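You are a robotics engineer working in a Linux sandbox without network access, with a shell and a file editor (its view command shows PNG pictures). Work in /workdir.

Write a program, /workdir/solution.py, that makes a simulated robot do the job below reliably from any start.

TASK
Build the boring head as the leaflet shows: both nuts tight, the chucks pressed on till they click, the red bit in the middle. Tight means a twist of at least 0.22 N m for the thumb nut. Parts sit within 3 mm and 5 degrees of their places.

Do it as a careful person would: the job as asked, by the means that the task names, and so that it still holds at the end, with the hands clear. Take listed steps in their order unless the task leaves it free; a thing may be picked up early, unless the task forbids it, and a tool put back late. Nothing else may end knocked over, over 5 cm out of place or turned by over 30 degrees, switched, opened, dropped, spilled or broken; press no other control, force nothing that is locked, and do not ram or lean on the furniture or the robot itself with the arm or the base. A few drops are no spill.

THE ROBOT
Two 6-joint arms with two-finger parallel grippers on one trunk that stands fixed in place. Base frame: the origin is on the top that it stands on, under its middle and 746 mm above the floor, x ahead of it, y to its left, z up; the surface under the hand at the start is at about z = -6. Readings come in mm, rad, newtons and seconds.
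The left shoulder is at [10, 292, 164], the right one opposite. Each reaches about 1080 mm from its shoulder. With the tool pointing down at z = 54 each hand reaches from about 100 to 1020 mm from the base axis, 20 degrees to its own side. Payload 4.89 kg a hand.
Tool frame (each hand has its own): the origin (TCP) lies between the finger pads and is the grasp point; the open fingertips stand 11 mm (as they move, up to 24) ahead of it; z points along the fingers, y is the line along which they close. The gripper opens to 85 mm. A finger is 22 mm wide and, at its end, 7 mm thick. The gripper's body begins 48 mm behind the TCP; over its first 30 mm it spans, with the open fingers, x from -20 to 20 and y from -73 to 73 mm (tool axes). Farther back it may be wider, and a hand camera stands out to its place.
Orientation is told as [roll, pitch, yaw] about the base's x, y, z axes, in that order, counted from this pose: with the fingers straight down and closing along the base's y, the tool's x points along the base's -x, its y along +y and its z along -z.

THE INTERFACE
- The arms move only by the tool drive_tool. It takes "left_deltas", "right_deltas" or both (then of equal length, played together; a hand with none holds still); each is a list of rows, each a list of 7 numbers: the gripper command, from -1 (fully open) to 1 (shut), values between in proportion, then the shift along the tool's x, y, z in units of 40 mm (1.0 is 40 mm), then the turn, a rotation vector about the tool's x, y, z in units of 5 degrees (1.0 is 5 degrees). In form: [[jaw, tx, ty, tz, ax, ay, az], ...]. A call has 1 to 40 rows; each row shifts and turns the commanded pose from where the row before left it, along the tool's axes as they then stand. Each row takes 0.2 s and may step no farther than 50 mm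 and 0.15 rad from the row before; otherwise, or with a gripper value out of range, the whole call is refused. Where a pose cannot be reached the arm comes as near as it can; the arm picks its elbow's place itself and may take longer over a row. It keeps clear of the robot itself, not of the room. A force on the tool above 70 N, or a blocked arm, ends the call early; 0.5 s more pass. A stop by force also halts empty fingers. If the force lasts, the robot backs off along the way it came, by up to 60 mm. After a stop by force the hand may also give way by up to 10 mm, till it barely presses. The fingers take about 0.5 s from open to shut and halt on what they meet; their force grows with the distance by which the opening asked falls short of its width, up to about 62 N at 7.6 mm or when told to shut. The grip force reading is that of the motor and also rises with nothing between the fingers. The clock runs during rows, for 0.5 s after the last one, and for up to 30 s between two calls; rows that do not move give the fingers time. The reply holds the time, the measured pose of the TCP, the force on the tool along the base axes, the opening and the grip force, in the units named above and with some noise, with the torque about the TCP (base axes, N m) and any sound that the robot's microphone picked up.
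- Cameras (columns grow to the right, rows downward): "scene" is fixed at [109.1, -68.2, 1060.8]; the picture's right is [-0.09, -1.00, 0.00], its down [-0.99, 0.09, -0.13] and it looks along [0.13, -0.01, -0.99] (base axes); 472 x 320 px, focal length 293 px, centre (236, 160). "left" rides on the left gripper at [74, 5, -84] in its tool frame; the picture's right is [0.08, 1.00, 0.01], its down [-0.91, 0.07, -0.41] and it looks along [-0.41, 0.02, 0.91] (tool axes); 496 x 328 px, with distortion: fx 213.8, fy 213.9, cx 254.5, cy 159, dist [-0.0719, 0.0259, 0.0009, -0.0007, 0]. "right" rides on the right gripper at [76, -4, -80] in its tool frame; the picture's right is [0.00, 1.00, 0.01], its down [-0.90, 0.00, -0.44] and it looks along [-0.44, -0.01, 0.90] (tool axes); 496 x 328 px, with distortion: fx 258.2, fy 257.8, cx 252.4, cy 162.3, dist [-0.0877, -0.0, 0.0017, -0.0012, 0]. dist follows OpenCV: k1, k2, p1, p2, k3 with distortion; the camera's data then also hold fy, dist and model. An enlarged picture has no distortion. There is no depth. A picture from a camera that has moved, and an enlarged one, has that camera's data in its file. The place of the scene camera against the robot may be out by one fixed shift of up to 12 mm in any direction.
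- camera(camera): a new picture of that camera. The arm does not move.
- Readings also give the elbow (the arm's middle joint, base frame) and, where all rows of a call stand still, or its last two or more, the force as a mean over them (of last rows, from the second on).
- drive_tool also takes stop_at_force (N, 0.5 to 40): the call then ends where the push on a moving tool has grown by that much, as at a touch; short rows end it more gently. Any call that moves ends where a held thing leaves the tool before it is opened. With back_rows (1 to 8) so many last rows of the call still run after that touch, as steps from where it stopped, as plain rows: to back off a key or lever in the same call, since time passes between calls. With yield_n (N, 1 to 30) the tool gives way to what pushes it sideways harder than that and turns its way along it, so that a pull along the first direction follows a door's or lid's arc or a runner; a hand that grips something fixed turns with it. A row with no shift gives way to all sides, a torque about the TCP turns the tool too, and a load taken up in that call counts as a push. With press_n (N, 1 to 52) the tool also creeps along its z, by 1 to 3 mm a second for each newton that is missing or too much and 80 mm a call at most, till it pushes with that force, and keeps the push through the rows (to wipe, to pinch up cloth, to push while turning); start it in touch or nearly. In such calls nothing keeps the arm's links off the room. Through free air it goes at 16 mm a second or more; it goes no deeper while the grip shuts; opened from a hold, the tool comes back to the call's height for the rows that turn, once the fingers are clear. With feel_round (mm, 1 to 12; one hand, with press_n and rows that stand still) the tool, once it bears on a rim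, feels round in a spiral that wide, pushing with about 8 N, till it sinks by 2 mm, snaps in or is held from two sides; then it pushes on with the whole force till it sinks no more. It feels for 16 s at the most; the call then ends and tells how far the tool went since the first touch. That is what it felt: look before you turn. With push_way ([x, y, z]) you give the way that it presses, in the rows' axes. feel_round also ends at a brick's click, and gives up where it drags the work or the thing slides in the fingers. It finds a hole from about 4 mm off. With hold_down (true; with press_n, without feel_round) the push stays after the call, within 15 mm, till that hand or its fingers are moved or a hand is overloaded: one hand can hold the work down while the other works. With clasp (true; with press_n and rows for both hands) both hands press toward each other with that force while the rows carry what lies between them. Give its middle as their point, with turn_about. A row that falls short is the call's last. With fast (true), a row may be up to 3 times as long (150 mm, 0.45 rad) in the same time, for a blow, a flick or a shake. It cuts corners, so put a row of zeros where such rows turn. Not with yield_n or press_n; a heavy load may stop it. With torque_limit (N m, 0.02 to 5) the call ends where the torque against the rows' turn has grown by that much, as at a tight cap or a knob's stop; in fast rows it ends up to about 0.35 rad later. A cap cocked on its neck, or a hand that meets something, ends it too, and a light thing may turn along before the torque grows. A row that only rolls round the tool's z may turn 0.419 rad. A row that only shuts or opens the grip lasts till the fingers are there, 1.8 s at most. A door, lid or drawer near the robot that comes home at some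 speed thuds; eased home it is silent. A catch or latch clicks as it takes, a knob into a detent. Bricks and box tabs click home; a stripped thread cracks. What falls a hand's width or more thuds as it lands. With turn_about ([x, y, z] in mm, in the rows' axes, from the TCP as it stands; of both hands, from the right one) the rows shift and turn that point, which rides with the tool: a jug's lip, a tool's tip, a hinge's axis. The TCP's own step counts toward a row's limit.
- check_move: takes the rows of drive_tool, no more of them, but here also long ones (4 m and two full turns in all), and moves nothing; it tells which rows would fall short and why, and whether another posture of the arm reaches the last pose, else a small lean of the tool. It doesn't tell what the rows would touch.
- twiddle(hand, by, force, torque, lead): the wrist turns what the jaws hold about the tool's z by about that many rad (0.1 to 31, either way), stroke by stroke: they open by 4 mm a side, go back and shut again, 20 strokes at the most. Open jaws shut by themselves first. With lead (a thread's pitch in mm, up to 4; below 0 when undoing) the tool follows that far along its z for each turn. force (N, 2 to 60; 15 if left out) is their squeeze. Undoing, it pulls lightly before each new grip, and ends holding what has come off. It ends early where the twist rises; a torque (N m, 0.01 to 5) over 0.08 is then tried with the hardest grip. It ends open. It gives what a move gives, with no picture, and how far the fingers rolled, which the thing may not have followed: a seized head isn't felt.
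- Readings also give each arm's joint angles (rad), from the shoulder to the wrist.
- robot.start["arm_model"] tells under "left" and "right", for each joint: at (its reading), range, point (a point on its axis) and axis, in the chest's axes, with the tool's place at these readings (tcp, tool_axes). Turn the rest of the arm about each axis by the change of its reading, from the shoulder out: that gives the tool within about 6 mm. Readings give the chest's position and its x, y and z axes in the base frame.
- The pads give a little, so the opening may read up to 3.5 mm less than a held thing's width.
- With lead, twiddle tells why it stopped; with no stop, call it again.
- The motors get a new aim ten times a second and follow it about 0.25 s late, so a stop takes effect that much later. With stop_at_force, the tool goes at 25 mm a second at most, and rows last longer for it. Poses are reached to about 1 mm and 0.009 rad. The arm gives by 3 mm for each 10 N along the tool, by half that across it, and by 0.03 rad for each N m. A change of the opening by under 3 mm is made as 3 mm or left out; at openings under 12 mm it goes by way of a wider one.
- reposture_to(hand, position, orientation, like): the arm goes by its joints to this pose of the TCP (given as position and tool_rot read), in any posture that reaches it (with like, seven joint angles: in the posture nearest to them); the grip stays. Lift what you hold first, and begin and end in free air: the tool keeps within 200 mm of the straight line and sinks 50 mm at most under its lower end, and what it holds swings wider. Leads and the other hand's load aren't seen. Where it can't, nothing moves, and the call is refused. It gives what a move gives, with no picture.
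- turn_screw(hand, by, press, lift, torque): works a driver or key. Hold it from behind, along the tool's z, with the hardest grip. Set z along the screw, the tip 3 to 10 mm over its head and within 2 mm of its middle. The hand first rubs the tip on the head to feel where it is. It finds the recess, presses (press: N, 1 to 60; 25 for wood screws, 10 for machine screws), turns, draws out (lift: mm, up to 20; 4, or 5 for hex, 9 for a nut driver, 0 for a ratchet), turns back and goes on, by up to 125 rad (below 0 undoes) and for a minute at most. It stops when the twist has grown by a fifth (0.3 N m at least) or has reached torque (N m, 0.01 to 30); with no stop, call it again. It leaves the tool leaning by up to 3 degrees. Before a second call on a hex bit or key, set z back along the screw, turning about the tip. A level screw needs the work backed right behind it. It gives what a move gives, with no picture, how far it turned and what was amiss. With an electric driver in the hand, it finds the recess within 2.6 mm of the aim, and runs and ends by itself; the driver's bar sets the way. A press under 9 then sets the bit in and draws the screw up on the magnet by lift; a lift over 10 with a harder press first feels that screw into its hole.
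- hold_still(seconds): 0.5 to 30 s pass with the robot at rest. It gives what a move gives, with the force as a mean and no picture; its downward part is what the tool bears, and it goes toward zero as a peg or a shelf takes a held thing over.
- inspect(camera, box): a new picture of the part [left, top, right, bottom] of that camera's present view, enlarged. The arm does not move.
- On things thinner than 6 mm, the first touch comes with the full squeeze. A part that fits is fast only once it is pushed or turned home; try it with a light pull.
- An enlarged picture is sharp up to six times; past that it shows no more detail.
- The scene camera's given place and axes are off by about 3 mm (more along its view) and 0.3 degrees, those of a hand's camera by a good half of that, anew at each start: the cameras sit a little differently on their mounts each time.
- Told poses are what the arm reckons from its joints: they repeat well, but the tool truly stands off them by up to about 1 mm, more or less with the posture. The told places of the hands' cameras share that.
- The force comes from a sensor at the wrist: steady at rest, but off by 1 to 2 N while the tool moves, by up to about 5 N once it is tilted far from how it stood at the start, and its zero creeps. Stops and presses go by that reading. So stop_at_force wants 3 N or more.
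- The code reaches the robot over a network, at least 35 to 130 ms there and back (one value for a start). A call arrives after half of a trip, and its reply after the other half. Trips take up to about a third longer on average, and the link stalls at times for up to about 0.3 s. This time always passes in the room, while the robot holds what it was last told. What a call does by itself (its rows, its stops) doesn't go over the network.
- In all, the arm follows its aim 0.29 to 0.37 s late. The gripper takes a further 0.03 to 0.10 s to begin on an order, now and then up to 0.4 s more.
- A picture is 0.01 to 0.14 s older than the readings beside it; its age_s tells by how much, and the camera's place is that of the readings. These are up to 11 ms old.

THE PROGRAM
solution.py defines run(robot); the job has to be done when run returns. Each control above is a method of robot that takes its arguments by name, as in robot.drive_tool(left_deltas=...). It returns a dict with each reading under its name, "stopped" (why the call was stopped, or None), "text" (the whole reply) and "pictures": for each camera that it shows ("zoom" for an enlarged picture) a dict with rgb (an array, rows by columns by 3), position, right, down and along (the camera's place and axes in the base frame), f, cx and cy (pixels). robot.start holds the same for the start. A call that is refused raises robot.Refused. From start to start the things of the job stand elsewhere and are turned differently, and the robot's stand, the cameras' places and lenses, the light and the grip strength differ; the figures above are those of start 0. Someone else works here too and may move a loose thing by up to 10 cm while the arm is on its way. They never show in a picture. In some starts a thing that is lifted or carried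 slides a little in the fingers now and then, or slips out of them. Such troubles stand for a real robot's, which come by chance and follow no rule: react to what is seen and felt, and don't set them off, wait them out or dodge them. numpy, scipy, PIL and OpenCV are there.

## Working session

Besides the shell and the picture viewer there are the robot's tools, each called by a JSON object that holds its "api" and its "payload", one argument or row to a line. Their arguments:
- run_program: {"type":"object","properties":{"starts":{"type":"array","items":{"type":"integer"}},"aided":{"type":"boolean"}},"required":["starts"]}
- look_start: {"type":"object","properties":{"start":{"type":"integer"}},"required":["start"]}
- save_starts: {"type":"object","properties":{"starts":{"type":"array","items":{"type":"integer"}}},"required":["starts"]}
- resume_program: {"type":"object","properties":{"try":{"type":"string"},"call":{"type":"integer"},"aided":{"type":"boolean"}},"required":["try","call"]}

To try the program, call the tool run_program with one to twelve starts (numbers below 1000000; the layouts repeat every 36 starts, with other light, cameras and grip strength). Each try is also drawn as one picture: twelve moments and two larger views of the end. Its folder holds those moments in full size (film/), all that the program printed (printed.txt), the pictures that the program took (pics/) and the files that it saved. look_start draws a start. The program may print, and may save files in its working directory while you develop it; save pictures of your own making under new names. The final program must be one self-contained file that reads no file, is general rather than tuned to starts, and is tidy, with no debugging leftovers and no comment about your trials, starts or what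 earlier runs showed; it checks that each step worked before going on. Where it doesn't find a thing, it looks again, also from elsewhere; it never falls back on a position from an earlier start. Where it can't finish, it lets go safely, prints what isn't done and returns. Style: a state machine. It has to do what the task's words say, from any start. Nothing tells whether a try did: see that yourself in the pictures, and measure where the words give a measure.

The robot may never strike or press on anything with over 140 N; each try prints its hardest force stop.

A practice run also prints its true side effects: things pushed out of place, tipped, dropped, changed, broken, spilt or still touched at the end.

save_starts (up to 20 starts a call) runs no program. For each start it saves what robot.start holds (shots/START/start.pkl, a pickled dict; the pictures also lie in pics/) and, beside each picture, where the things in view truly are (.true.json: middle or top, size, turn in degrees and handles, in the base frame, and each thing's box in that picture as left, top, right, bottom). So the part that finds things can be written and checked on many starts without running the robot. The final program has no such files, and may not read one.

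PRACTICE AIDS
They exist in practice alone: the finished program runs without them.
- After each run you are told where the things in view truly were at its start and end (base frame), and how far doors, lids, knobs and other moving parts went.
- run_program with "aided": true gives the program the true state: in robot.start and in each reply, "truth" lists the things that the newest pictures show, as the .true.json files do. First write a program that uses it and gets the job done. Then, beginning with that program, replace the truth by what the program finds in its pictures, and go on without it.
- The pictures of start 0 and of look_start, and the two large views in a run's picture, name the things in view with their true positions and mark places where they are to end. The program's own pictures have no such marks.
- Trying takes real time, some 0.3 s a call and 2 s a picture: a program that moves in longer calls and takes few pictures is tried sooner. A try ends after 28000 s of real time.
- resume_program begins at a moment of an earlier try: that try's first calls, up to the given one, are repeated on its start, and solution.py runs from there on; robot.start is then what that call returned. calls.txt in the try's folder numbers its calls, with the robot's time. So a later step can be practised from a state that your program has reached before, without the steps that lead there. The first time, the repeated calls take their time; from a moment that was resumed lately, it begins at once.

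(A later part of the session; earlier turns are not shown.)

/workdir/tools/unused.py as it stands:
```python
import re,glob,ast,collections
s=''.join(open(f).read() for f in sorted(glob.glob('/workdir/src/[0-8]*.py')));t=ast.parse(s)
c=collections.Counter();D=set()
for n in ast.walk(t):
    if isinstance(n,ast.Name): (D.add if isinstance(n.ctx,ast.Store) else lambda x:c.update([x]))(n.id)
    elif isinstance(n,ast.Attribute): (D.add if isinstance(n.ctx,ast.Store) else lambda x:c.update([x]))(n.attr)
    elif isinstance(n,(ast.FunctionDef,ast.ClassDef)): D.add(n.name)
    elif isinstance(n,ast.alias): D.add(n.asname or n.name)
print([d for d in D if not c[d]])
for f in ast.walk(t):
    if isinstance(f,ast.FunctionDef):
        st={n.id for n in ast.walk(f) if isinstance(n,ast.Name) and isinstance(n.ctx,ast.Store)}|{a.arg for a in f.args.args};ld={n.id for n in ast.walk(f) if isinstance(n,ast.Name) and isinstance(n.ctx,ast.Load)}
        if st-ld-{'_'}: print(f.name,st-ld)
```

```bash
cd /workdir && export OMP_NUM_THREADS=1 OPENBLAS_NUM_THREADS=1; awk '/DROPPED: washer 0.81/{f=1} f' runs/028_start81/printed.txt | grep -v "found  LACKS\|^$\|>SEARCH" | cut -c1-170 | head -40; echo; awk '/DROPPED: red bit/{f=1} f' runs/028_start76/printed.txt | grep -v "found  LACKS\|^$\|>SEARCH" | cut -c1-170 | head -24
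```

```text
DROPPED: washer 0.81 [359.5 -91.6  92.5] t0 y15
INSERT: let go
1337s #831 >RECOVER r washer
1340s #834 >EXAMINE r washer
   plans 0 6.8s
   plans 0 6.1s
   confirm washer 0.46 [ 349.4 -100.1    0.3] t20 y119 moved [-10.1  -8.4   3.1] TRUE[ 15.6 -39.9   3.7] t90
DOUBT:  washer 0.46 [ 349.4 -100.1    0.3] t20 y119
   found washer 0.48 [ 354.1 -103.8   -2.8] t0 y-0 LACKS ['washer']
   confirm washer 0.42 [349.4 -99.9   0.3] t20 y108 moved [-4.7  3.9  3.1] TRUE[ 15.6 -40.1   3.7] t90
DOUBT:  washer 0.42 [349.4 -99.9   0.3] t20 y108
   found washer 0.58 [ 349.9 -101.6   -2.9] t0 y-0 LACKS []
1389s #862 >EXAMINE l washer
   plans 0 6.9s
   plans 0 5.4s
   confirm washer 0.57 [ 350.1 -100.3   -3. ] t0 y0 moved [ 0.3  1.3 -0.2] TRUE[ 14.9 -39.7   7. ] t90
1416s #868 >APPROACH l washer
   plans 0 6.9s
APPROACH: the left hand has no way to take the washer
1416s #868 >RECOVER l washer
1427s #871 >EXAMINE l washer
   plans 0 6.7s
   plans 0 5.5s
   confirm washer 0.42 [ 349.4 -100.     0.3] t20 y120 moved [-0.7  0.3  3.3] TRUE[ 15.6 -40.    3.7] t90
DOUBT:  washer 0.42 [ 349.4 -100.     0.3] t20 y120
   found washer 0.66 [ 350.2 -100.7   -2.8] t0 y0 LACKS []
1460s #885 >EXAMINE r washer
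   plans 0 6.7s
   plans 0 6.4s
   confirm washer 0.46 [349.9 -99.8   0.3] t20 y169 moved [-0.3  0.9  3.1] TRUE[ 15.1 -40.2   3.7] t90
DOUBT:  washer 0.46 [349.9 -99.8   0.3] t20 y169
   found washer 0.54 [353.9 -99.8  -2.8] t0 y0 LACKS []
1491s #897 >EXAMINE r washer
   plans 0 6.2s
   plans 0 6.1s
   confirm washer 0.46 [349.8 -99.9   0.3] t20 y168 moved [-4.1 -0.1  3.1] TRUE[ 15.2 -40.1   3.7] t90
DOUBT:  washer 0.46 [349.8 -99.9   0.3] t20 y168
   found washer 0.52 [353.7 -99.7  -2.8] t0 y-0 LACKS ['washer']
   confirm washer 0.44 [ 349.5 -100.     0.3] t20 y122 moved [-4.2 -0.3  3.1] TRUE[ 15.5 -40.    3.7] t90
DOUBT:  washer 0.44 [ 349.5 -100.     0.3] t20 y122

DROPPED: red bit 0.67 [ 306.7 -264.2  169.3] t1 y26
INSERT: let go
2266s #1005 >RECOVER r red bit
2268s #1008 >EXAMINE r red bit
   plans 32 1.2s 5.7 (7.6, 42, 20, 4) o22 True
   plans 16 0.4s 1.2 (7.6, 38, 0, 0) o22 True
   confirm red bit 0.00 [ 306.7 -264.3   49.7] t1 y26 moved [0. 0. 0.] TRUE[ -8.7 126.3 -52.7] t90
DOUBT:  red bit 0.00 [ 306.7 -264.3   49.7] t1 y26
   found red bit 0.47 [ 299.  -136.4   -2.9] t91 y-84 LACKS ['red bit']
   confirm red bit 0.54 [ 298. -137.   -3.] t91 y-88 moved [-1.  -0.6 -0.2] TRUE[-0. -1.  0.] t90
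2309s #1032 >EXAMINE r red bit
   plans 0 3.5s
   plans 0 3.1s
   confirm red bit 0.54 [ 298. -137.   -3.] t91 y-88 moved [-0.1 -0.1  0. ] TRUE[ 0. -1.  0.] t90
2321s #1038 >APPROACH r red bit
   plans 0 3.3s
APPROACH: the right hand has no way to take the red bit
2321s #1038 >RECOVER r red bit
2328s #1041 >EXAMINE r red bit
   plans 0 3.9s
   plans 0 3.5s
   confirm red bit 0.59 [ 297.9 -136.6   -3. ] t91 y-88 moved [-0.   0.5 -0. ] TRUE[ 0.1 -1.4  0. ] t90
2351s #1049 >APPROACH l red bit
   plans 0 3.6s
```

```bash
cd /workdir && cat tools/build.sh && wc -l src/*.py && ls && sh tools/build.sh final && wc solution.py && python3 tools/unused.py; awk 'length>120' solution.py | wc -l
```

```text
cd /workdir; if [ "$1" = final ]; then cat src/[0-8]*.py > solution.py; else cat src/*.py > solution.py; fi; python3 -c "import solution" && wc -l solution.py
   17 src/00_head.py
  257 src/10_geometry.py
   88 src/20_models.py
   71 src/22_tables.py
   81 src/25_robot.py
  252 src/30_vision.py
  236 src/35_scene.py
  136 src/40_arm.py
  328 src/50_planning.py
  430 src/60_job.py
   69 src/90_dev.py
 1965 total
exp
out
pics
runs
shots
solution.py
src
src_019
src_020
src_022
src_023
src_025
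src_027
src_028
start0
tools
1896 solution.py
 1896 11769 94451 solution.py
['recover', 'insert', 'fasten', '_', 'pick', 'survey', 'peer', 'calibrate', 'examine', 'check', '__mul__', 'approach', 'finish', 'choose', 'lay_down']
0
```

```bash
cd /workdir && sed -n 1,420p src/60_job.py
```

```text
# ---------------------------------------------------------------- the job

SURVEY_POINTS = ((330, 350), (130, 130), (400, 40))
# The hand's turn in degrees, the point looked at along the housing, and the camera's distance.
HOUSING_VIEWS = ((-135, 0, 250), (-90, -50, 170), (-30, 0, 180), (30, 0, 250), (90, 50, 170), (135, 0, 180))
MOST_SETBACKS, MOST_SEARCHES, MOST_STEPS = 12, 4, 500


class State(Enum):
    SURVEY = auto()
    CALIBRATE = auto()
    CHOOSE = auto()
    SEARCH = auto()
    PEER = auto()
    EXAMINE = auto()
    APPROACH = auto()
    PICK = auto()
    LAY_DOWN = auto()
    INSERT = auto()
    FASTEN = auto()
    CHECK = auto()
    RECOVER = auto()
    FINISH = auto()
    END = auto()


class Job:
    """The state machine: the method named like a state does its work and returns the next state."""

    def __init__(self, robot):
        self.robot, self.scene = robot, Scene()
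        self.arms = left, right = Arm(robot, "left", 1), Arm(robot, "right", -1)
        left.other, right.other, self.arm = right, left, left
        self.part, self.plan, self.views, self.lost_at = None, None, [], None
        self.setbacks, self.steps, self.searches = 0, 0, 0
        self.moved_aside, self.peered_under = [], []

    def run(self):
        state = State.SURVEY
        while state is not State.END:
            self.steps += 1
            if self.steps > MOST_STEPS or self.setbacks > MOST_SETBACKS:
                state = State.FINISH
            try:
                state = getattr(self, state.name.lower())()
            except (Setback, self.robot.Refused) as trouble:
                print(f"{state.name}: {trouble}")
                self.setbacks += 1
                state = State.END if state is State.FINISH else State.RECOVER
        for seat in self.scene.todo:
            print(f"Not done: the {seat.kind.name} at {seat.x * self.scene.scale:+.0f} mm along the housing.")

    @property
    def seat(self):
        return self.scene.todo[0]

    @property
    def housing(self):
        return self.scene.of(HOUSING)[0]

    def space(self):
        return Space(self.arm, self.scene, self.part if self.arm.load else None)

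    def on_seat(self, height):
        return self.housing.out([self.seat.x, 0, height])

    def seat_poses(self):
        """The poses in which the part would be at home; a gear's teeth must meet its neighbour's gaps."""
        if self.part.kind is not self.seat.kind:
            return []
        home, yaw = self.on_seat(self.seat.home), self.housing.pose.yaw
        for gear in self.scene.seated:
            if self.part.kind in GEARED and gear.kind in GEARED and norm(gear.pose.p - home) < 60:
                yaw = 2 * self.housing.pose.yaw - gear.pose.yaw + TOOTH / 2
        return [Pose(home, attitude(yaw + spin)) for spin in np.arange(0, 2 * np.pi, self.part.kind.period or 15 * DEG)]

    def park(self, arm, clear_of=None):
        space = Space(arm, self.scene)
        pose = space.parking(clear_of)
        return norm(pose.p - arm.pose.p) < 10 or space.reach([Aim(pose, pose)])

    def engage(self, arm, point=None):
        """Makes an arm the working one and parks the other, if it can so that it leaves a point free."""
        self.arm, other = arm, arm.other
        if not (self.park(other, point) or self.park(arm) and self.park(other, point) or self.park(other)):
            raise Setback(f"there is no way to park the {other.name} arm")

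    def prospect(self, arm):
        """A cost for fetching the part with an arm."""
        part = self.part
        parked = Space(arm.other, self.scene).parking(part.middle)
        plans = Space(arm, self.scene, other_at=parked).plans(part, self.seat_poses())
        return (plans[0].cost if plans else 99) + norm(part.middle - arm.shoulder) / 100 + 2 * (arm is not self.arm)

    def face(self, point, distance, vantages=VANTAGES):
        """Turns a camera on the point: that of the nearer arm, or else the other's."""
        for arm in sorted(self.arms, key=lambda arm: norm(point - arm.shoulder) - 200 * (arm is self.arm)):
            self.engage(arm, point)
            if self.space().face(point, distance, vantages):
                return True
        return False

    def come_over(self, point, height, opening):
        """Brings the upright fingers over a point; returns the tool's pose for their tips at the point."""
        arm, space = self.arm, self.space()
        yaws = arm.pose.yaw + np.arange(0, 360, 15) * DEG
        tools = [Pose(point + fingertip(opening) * Z, tool_axes(yaw)) for yaw in yaws]
        tools.sort(key=lambda tool: space.effort(tool) + space.crowding(tool.shifted(12 * Z), opening, 1))
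        aim = space.reach(Aim(tool, tool.shifted(height * Z), opening or arm.asked) for tool in tools[:6])
        if not aim:
            raise Setback("there is no way to the housing")
        return aim.tool

    def touch(self, point, force=0, shaft=0):
        """Sets the shut fingers on a level face near the point and presses; returns how far over the point it lies.

        Where a shaft of some length stands on the face, the fingers come open and hold it straight.
        """
        arm, opening = self.arm, 24 if shaft else 0
        tool = self.come_over(point, shaft + 24, opening)
        arm.grip(opening)
        if not arm.feel(tool.shifted(-7 * Z), step=3):
            raise Setback("the fingers felt nothing where a face was expected")
        if force:
            arm.grip(0)
            arm.press(force)
        height = arm.pose.p[2] - tool.p[2]
        arm.grip(opening)
        arm.rise(shaft + HOVER)
        return height

    def study(self, part, vantages=VANTAGES):
        """Close pictures of a part from two sides."""
        views, eye = [], None
        while len(views) < 2 and self.space().face(part.middle, 160 + 0.6 * part.radius, vantages, eye):
            views.append(self.arm.look(part.middle, part.radius + 22))
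            eye = views[0].camera.p
        if not views:
            raise Setback(f"there is no place from which to see the {part.kind.name}")
        return views

    def is_on_seat(self, part, height):
        """Whether the part stands upright on the seat's axis, with its foot under the height."""
        x, y, z = part.pose.p - self.on_seat(height)
        return part.kind is self.seat.kind and np.hypot(x, y) < 2.5 and z < 0 and part.pose.tilt < 6 * DEG

    def hover(self):
        """Brings the open hand over the best grasp of the part that it can get to, and returns that plan or None."""
        space = self.space()
        return space.reach(space.plans(self.part, self.seat_poses())[:60])

    def doubt(self, part):
        """Starts a search around a part that is gone or may have been misread."""
        self.scene.doubt(part)
        self.scene.unseen |= self.scene.cells_near(part.middle, 160)
        self.lost_at = part.middle
        return State.SEARCH

    # ------------------------------------------------------------ states

    def survey(self):
        """Looks over the whole table from high up for the large things."""
        for arm in self.arms:
            arm.rise(max(0, 400 - arm.pose.p[2]))
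        for arm, (x, y) in product(self.arms[::-1], SURVEY_POINTS):
            self.engage(arm)
            if self.space().face(np.array([x + 40 * self.setbacks, y * arm.side, 0]), 450):
                self.views += arm.look_around()
        self.scene.find_housing(self.views)
        if not self.scene.of(HOUSING):
            raise Setback("the housing is not to be seen")
        self.scene.find_large(self.views)
        self.lost_at = self.housing.middle
        return State.CALIBRATE

    def calibrate(self):
        """Sees the housing from all sides and touches it: that fixes its place and the camera's mount."""
        arm, scene, views = self.arm.other if self.arm.calibrated else self.arm, self.scene, []
        self.engage(arm)
        for yaw, x, distance in HOUSING_VIEWS:
            space, point = self.space(), self.housing.out([x, 0, BLOCK_TOP])
            tool = space.vantage(point, distance, heading(point - arm.shoulder) + yaw * DEG, 0, 20 * DEG)
            if space.reach([Aim(tool, tool)]):
                views.append(arm.look(point, 0.48 * distance))
        others = scene.besides(self.housing)
        seen = self.housing.at(self.housing.pose)
        freedom = slack((4, 4, 4), scale=0 if arm.other.calibrated else 0.02)
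        fit(seen, views, freedom, (6, 4, 3, 2, 1.5), others, arm=arm)
        if len(views) < 3 or seen.score < LIKELY:
            raise Setback("the housing could not be measured")
        self.views += views[::3]
        point = seen.out([20, 0, BLOCK_TOP])
        error = self.touch(point)
        seen.pose = seen.pose.shifted(error * Z)
        arm.mount[2] -= error
        arm.calibrated = True
        if not arm.other.calibrated:
            self.housing.pose, self.housing.scale, self.housing.score = seen.pose, seen.scale, 1.0
            scene.table, scene.scale = seen.pose.p[2], seen.scale
            return State.CALIBRATE
        arm.offset = self.housing.pose.p - seen.pose.p
        arm.pose = arm.pose.shifted(arm.offset)
        for thing in others:
            thing.pose = Pose([*thing.pose.p[:2], scene.table], thing.pose.R)
            thing.scale = thing.scale if thing.kind is LEAFLET else scene.scale
            fit(thing, self.views, slack((4, 4, 0.3)), (5, 3, 2), scene.besides(thing))
        scene.find_large(self.views)
        scene.find_small(self.views, 10)
        return State.CHOOSE

    def choose(self):
        """Picks the part for the next seat, or a neighbour that stands in the way of it."""
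        if not self.scene.todo:
            return State.FINISH
        parts = [t for t in self.scene.loose(self.seat.kind) if t.score > SURE or self.searches]
        if not parts or any(map(self.scene.lacks, [*GRIPS, BOARD])) and self.scene.blind_spot(self.lost_at) is not None:
            return State.SEARCH
        self.part = min(parts, key=lambda t: (t.troubles // 2, t.score <= SURE, norm(t.middle - self.arm.pose.p)))
        if self.part.troubles > 3 and self.part not in self.scene.doubted:
            return self.doubt(self.part)
        if self.part.troubles > 1:
            for other in self.scene.loose(BEARING, SPINDLE, COVER, NUT, CHUCK):
                if other not in [self.part, *self.moved_aside] and gap_between(other, self.part) < 22:
                    self.moved_aside.append(other)
                    self.part = other
                    break
        return State.EXAMINE

    def search(self):
        """Looks for missing parts: closely at doubtful ones, then where it has not looked, at last under the gears."""
        scene, point = self.scene, self.scene.blind_spot(self.lost_at)
        gears = [t for t in scene.loose(SPINDLE) if t not in self.peered_under and scene.lacks(BEARING)]
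        least = LIKELY if point is None and not gears else PROMISING
        leads = [t for t in scene.loose(*GRIPS) if least < t.score <= SURE and t not in scene.doubted]
        if leads:
            self.part = part = max(leads, key=lambda t: t.score)
            part.score = 0.0
            if part.troubles < 2 and self.face(part.middle, 180):
                scene.confirm(part, self.study(part))
            if part.score <= SURE:
                scene.doubt(part)
        elif point is not None:
            scene.unseen &= ~scene.cells_near(point, 60)
            if self.face(point, 340 - 40 * self.searches):
                views = self.arm.look_around()
                scene.find_large(views)
                scene.find_small(views, 16, scene.cells_near(point, 180 if self.searches else np.inf))
        elif gears:
            self.part = gears[0]
            return State.PEER
        else:
            self.searches += 1
            self.peered_under, scene.doubted, scene.unseen = [], [], scene.top.copy()
        return State.CHOOSE if self.searches < MOST_SEARCHES else State.FINISH

    def peer(self):
        """Looks under a gear from low down, since a missing bearing may sit on the spindle already."""
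        self.peered_under.append(self.part)
        if self.face(self.part.middle, 180, LOW_VANTAGES):
            self.scene.find_bearing_on(self.part, self.study(self.part, LOW_VANTAGES))
        return State.CHOOSE

    def examine(self):
        """Chooses the arm for the part and measures it closely; a part that is on its seat already stays there."""
        part, troubles = self.part, self.part.troubles
        prospects = {arm: self.prospect(arm) for arm in self.arms}
        arms = [arm for arm in sorted(self.arms, key=prospects.get) if prospects[arm] < min(prospects.values()) + 50]
        self.engage(arms[troubles % len(arms)], part.middle)
        self.views, self.arm.clicked = self.study(part), False
        self.scene.confirm(part, self.views)
        if part.score <= (LIKELY if part in self.scene.doubted else SURE):
            return self.doubt(part)
        stays = self.is_on_seat(part, self.seat.caught) and (troubles % 3 or part.kind is NUT)
        return State.FASTEN if stays else State.APPROACH

    def approach(self):
        """Goes over the part and measures it once more from there."""
        part, before, plan = self.part, self.part.middle, self.hover()
        if plan:
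            self.views.append(self.arm.look(part.middle, part.radius + 12))
            self.scene.confirm(part, self.views)
            if part.score <= LIKELY:
                return self.doubt(part)
            shift = part.middle - before
            plan = self.hover() or norm(shift) < 1.5 and plan._replace(tool=plan.tool.shifted(shift))
        if not plan:
            raise Setback(f"the {self.arm.name} hand has no way to take the {part.kind.name}")
        self.plan = plan
        return State.PICK

    def pick(self):
        """Takes the part, checks its width between the fingers and lifts it."""
        arm, part, plan = self.arm, self.part, self.plan
        arm.feel(plan.tool.shifted(-plan.grip.feel * Z), force=5, step=4)
        if arm.pose.p[2] > plan.tool.p[2] + 3:
            raise Setback(f"the fingers met something over the {part.kind.name}")
        arm.grip(0)
        if not -4 < arm.opening - plan.load.width < 2.5:
            raise Setback(f"the fingers shut to {arm.opening:.1f} mm, which is not the {part.kind.name}'s width")
        miss = arm.pose.inv() * plan.tool
        arm.load = plan.load._replace(hold=Pose(miss.p * (X + Z), turn(rotvec(miss.R) * Y)) * plan.load.hold)
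        self.searches, self.scene.doubted = 0, [t for t in self.scene.doubted if t is not part]
        arm.move(plan.hover)
        self.space().withdraw(self.scene.table + CRUISE_FLOOR - part.surface(8)[:, 2].min())
        return State.INSERT if plan.direct else State.LAY_DOWN

    def lay_down(self):
        """Sets the held part on a free spot, so that it can be taken again in a better way."""
        arm, part, space = self.arm, self.part, self.space()
        spots = list(space.free_spots(part))
        goals = chain((goal for _, goal in space.set_downs(arm.load, arm.pose, spots)),
                      (arm.load.tool_for(part.resting(spot).pose) for spot in spots))
        aim = space.reach(Aim(goal, goal.shifted(30 * Z), arm.load.width) for goal in goals)
        if not aim:
            raise Setback(f"there is no place to lay the {part.kind.name}")
        arm.feel(aim.tool.shifted(-6 * Z), step=3)
        arm.grip(min(WIDE_OPEN, arm.load.width + 16))
        part.laid_at.append(part.middle)
        self.space().withdraw(HOVER + 15)
        return State.CHOOSE

    def insert(self):
        """Lowers the held part onto its seat by touch, and lets go once it is caught there."""
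        arm, part, seat, space = self.arm, self.part, self.seat, self.space()
        entry, caught, home = (self.on_seat(height)[2] for height in (seat.entry, seat.caught, seat.home))
        goals = (goal for _, goal in space.seatings(arm.load, self.seat_poses()))
        aim = space.reach(Aim(goal, goal.shifted((entry - home + 22) * Z), arm.load.width) for goal in goals)
        if not aim:
            return State.LAY_DOWN
        arm.move(aim.hover.shifted(-10 * Z))
        arm.feel(aim.tool.shifted(-3 * Z), force=7)
        for search in (0, 3, 5):
            if part.pose.p[2] > caught and search:
                arm.press(8, feel_round=search)
            if part.pose.p[2] > caught:
                self.wiggle()
                arm.feel(arm.pose.shifted((home - 3 - part.pose.p[2]) * Z), force=10)
        if part.pose.p[2] > caught:
            raise Setback(f"the {part.kind.name} stands {part.pose.p[2] - home:.1f} mm over its seat")
        if part.pose.p[2] > home + 1.2 and part.kind not in (NUT, WASHER):
            arm.press(22)
        arm.grip(arm.load.width + 9)
        arm.rise(part.pose.p[2] + part.height + fingertip(0) + 24 - arm.pose.p[2])
        return State.FASTEN

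    def wiggle(self):
        """Turns the held part to and fro about its axis under a light push."""
        angles = np.sin(np.linspace(0, 2 * np.pi, 24)) * (0.5 if self.part.kind.large else 10) * DEG
        self.arm.press(10, [self.arm.pose.spun(self.part.pose.p, angle) for angle in angles])

    def fasten(self):
        """Screws a nut down, or presses a push fit till it has clicked or is felt to be home."""
        part, seat = self.part, self.seat
        if part.kind is NUT:
            self.tighten()
        elif seat.face and not (part.kind is CHUCK and self.arm.clicked):
            face, shaft = self.on_seat(seat.home + seat.face), round(part.height - seat.face * part.scale)
            if not any(abs(self.touch(face, FIRM_PUSH, shaft)) < limit for limit in (0.8, 1.2, 1.8)):
                raise Setback(f"the {part.kind.name} does not go home")
        return State.CHECK

    def tighten(self):
        """Turns the nut till it has borne the full twist twice running, down on its washer."""
        arm, nut, grip, lead = self.arm, self.part, GRIPS[NUT][0], THREAD_PITCH * self.scene.scale
        rim = self.on_seat(self.housing.into(nut.pose.p)[2] + grip.height + 1)
        arm.feel(self.come_over(rim, 24, grip.width + 12), step=4)
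        down, borne = self.on_seat(self.seat.home + grip.height + 4)[2] + fingertip(grip.width), 0
        for _ in range(9):
            arm.twiddle(3 if borne else 31, 0.01 if borne else lead, torque=NUT_TORQUE)
            borne = borne + 1 if "rose to the torque" in arm.stopped else 0
            if borne == 2 and arm.pose.p[2] < down:
                return
            if borne == 2:
                arm.twiddle(-4, -lead)
                borne = 0
        raise Setback("the nut does not come tight")

    def check(self):
        """Looks whether the part is at home: from where the hand is, and in doubt from two more sides."""
        arm, part, scene = self.arm, self.part, self.scene
        home = part.at(Pose(self.on_seat(self.seat.home), attitude(part.pose.yaw)))
        arm.rise(max(0, home.pose.p[2] + part.height + fingertip(0) + HOVER - arm.pose.p[2]))
        arm.grip(max(arm.asked, 60))
        views = [arm.look(home.middle, part.radius + 12)]
        seen = fit(home.at(home.pose), views, slack((0.5, 0.5, 2)), (4, 2, 1.5), scene.besides(part))
        if seen.score < SURE or norm(seen.middle - home.middle) > 2:
            seen = fit(seen, self.study(home), slack((2, 2, 3)), (4, 3, 2, 1.5), scene.besides(part))
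        if seen.score < LIKELY or norm(seen.middle - home.middle) > 2.8:
            raise Setback(f"the {part.kind.name} is not seen in its place")
        part.pose, part.score = Pose(home.pose.p, seen.pose.R), 1.0
        scene.seated.append(part)
        print(f"The {part.kind.name} at {scene.todo.pop(0).x * scene.scale:+.0f} mm is seated.")
        self.setbacks = self.steps = 0
        return State.CHOOSE

    def recover(self):
        """Frees the hand and lifts it; a part that is still held is tried once more and then laid down."""
        arm, part = self.arm, self.part
        if not arm.load:
            arm.grip(min(WIDE_OPEN, arm.opening + 10))
            if part in self.scene.loose(*GRIPS):
                part.troubles += 1
                self.let_fall(part)
        self.space().withdraw(min(self.scene.table + 230 - arm.pose.p[2], 80))
        if arm.load:
            return State.INSERT if self.setbacks % 2 else State.LAY_DOWN
        if all(arm.calibrated for arm in self.arms):
            return State.CHOOSE
        return State.CALIBRATE if self.scene.of(HOUSING) else State.SURVEY

    def let_fall(self, part):
        """Supposes a part that was last known in the air to have dropped onto its seat or onto what lies below."""
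        seat, ground = self.seat, self.scene.ground(part.middle[None])[0]
        if self.is_on_seat(part, seat.entry + 100):
            part.pose = Pose(self.on_seat(max(seat.home, seat.caught - 4)), part.pose.R)
        elif part.surface(8)[:, 2].min() > ground + 10:
            part.pose = part.resting(np.r_[part.middle[:2], ground]).pose

    def finish(self):
        arm = self.arm
```

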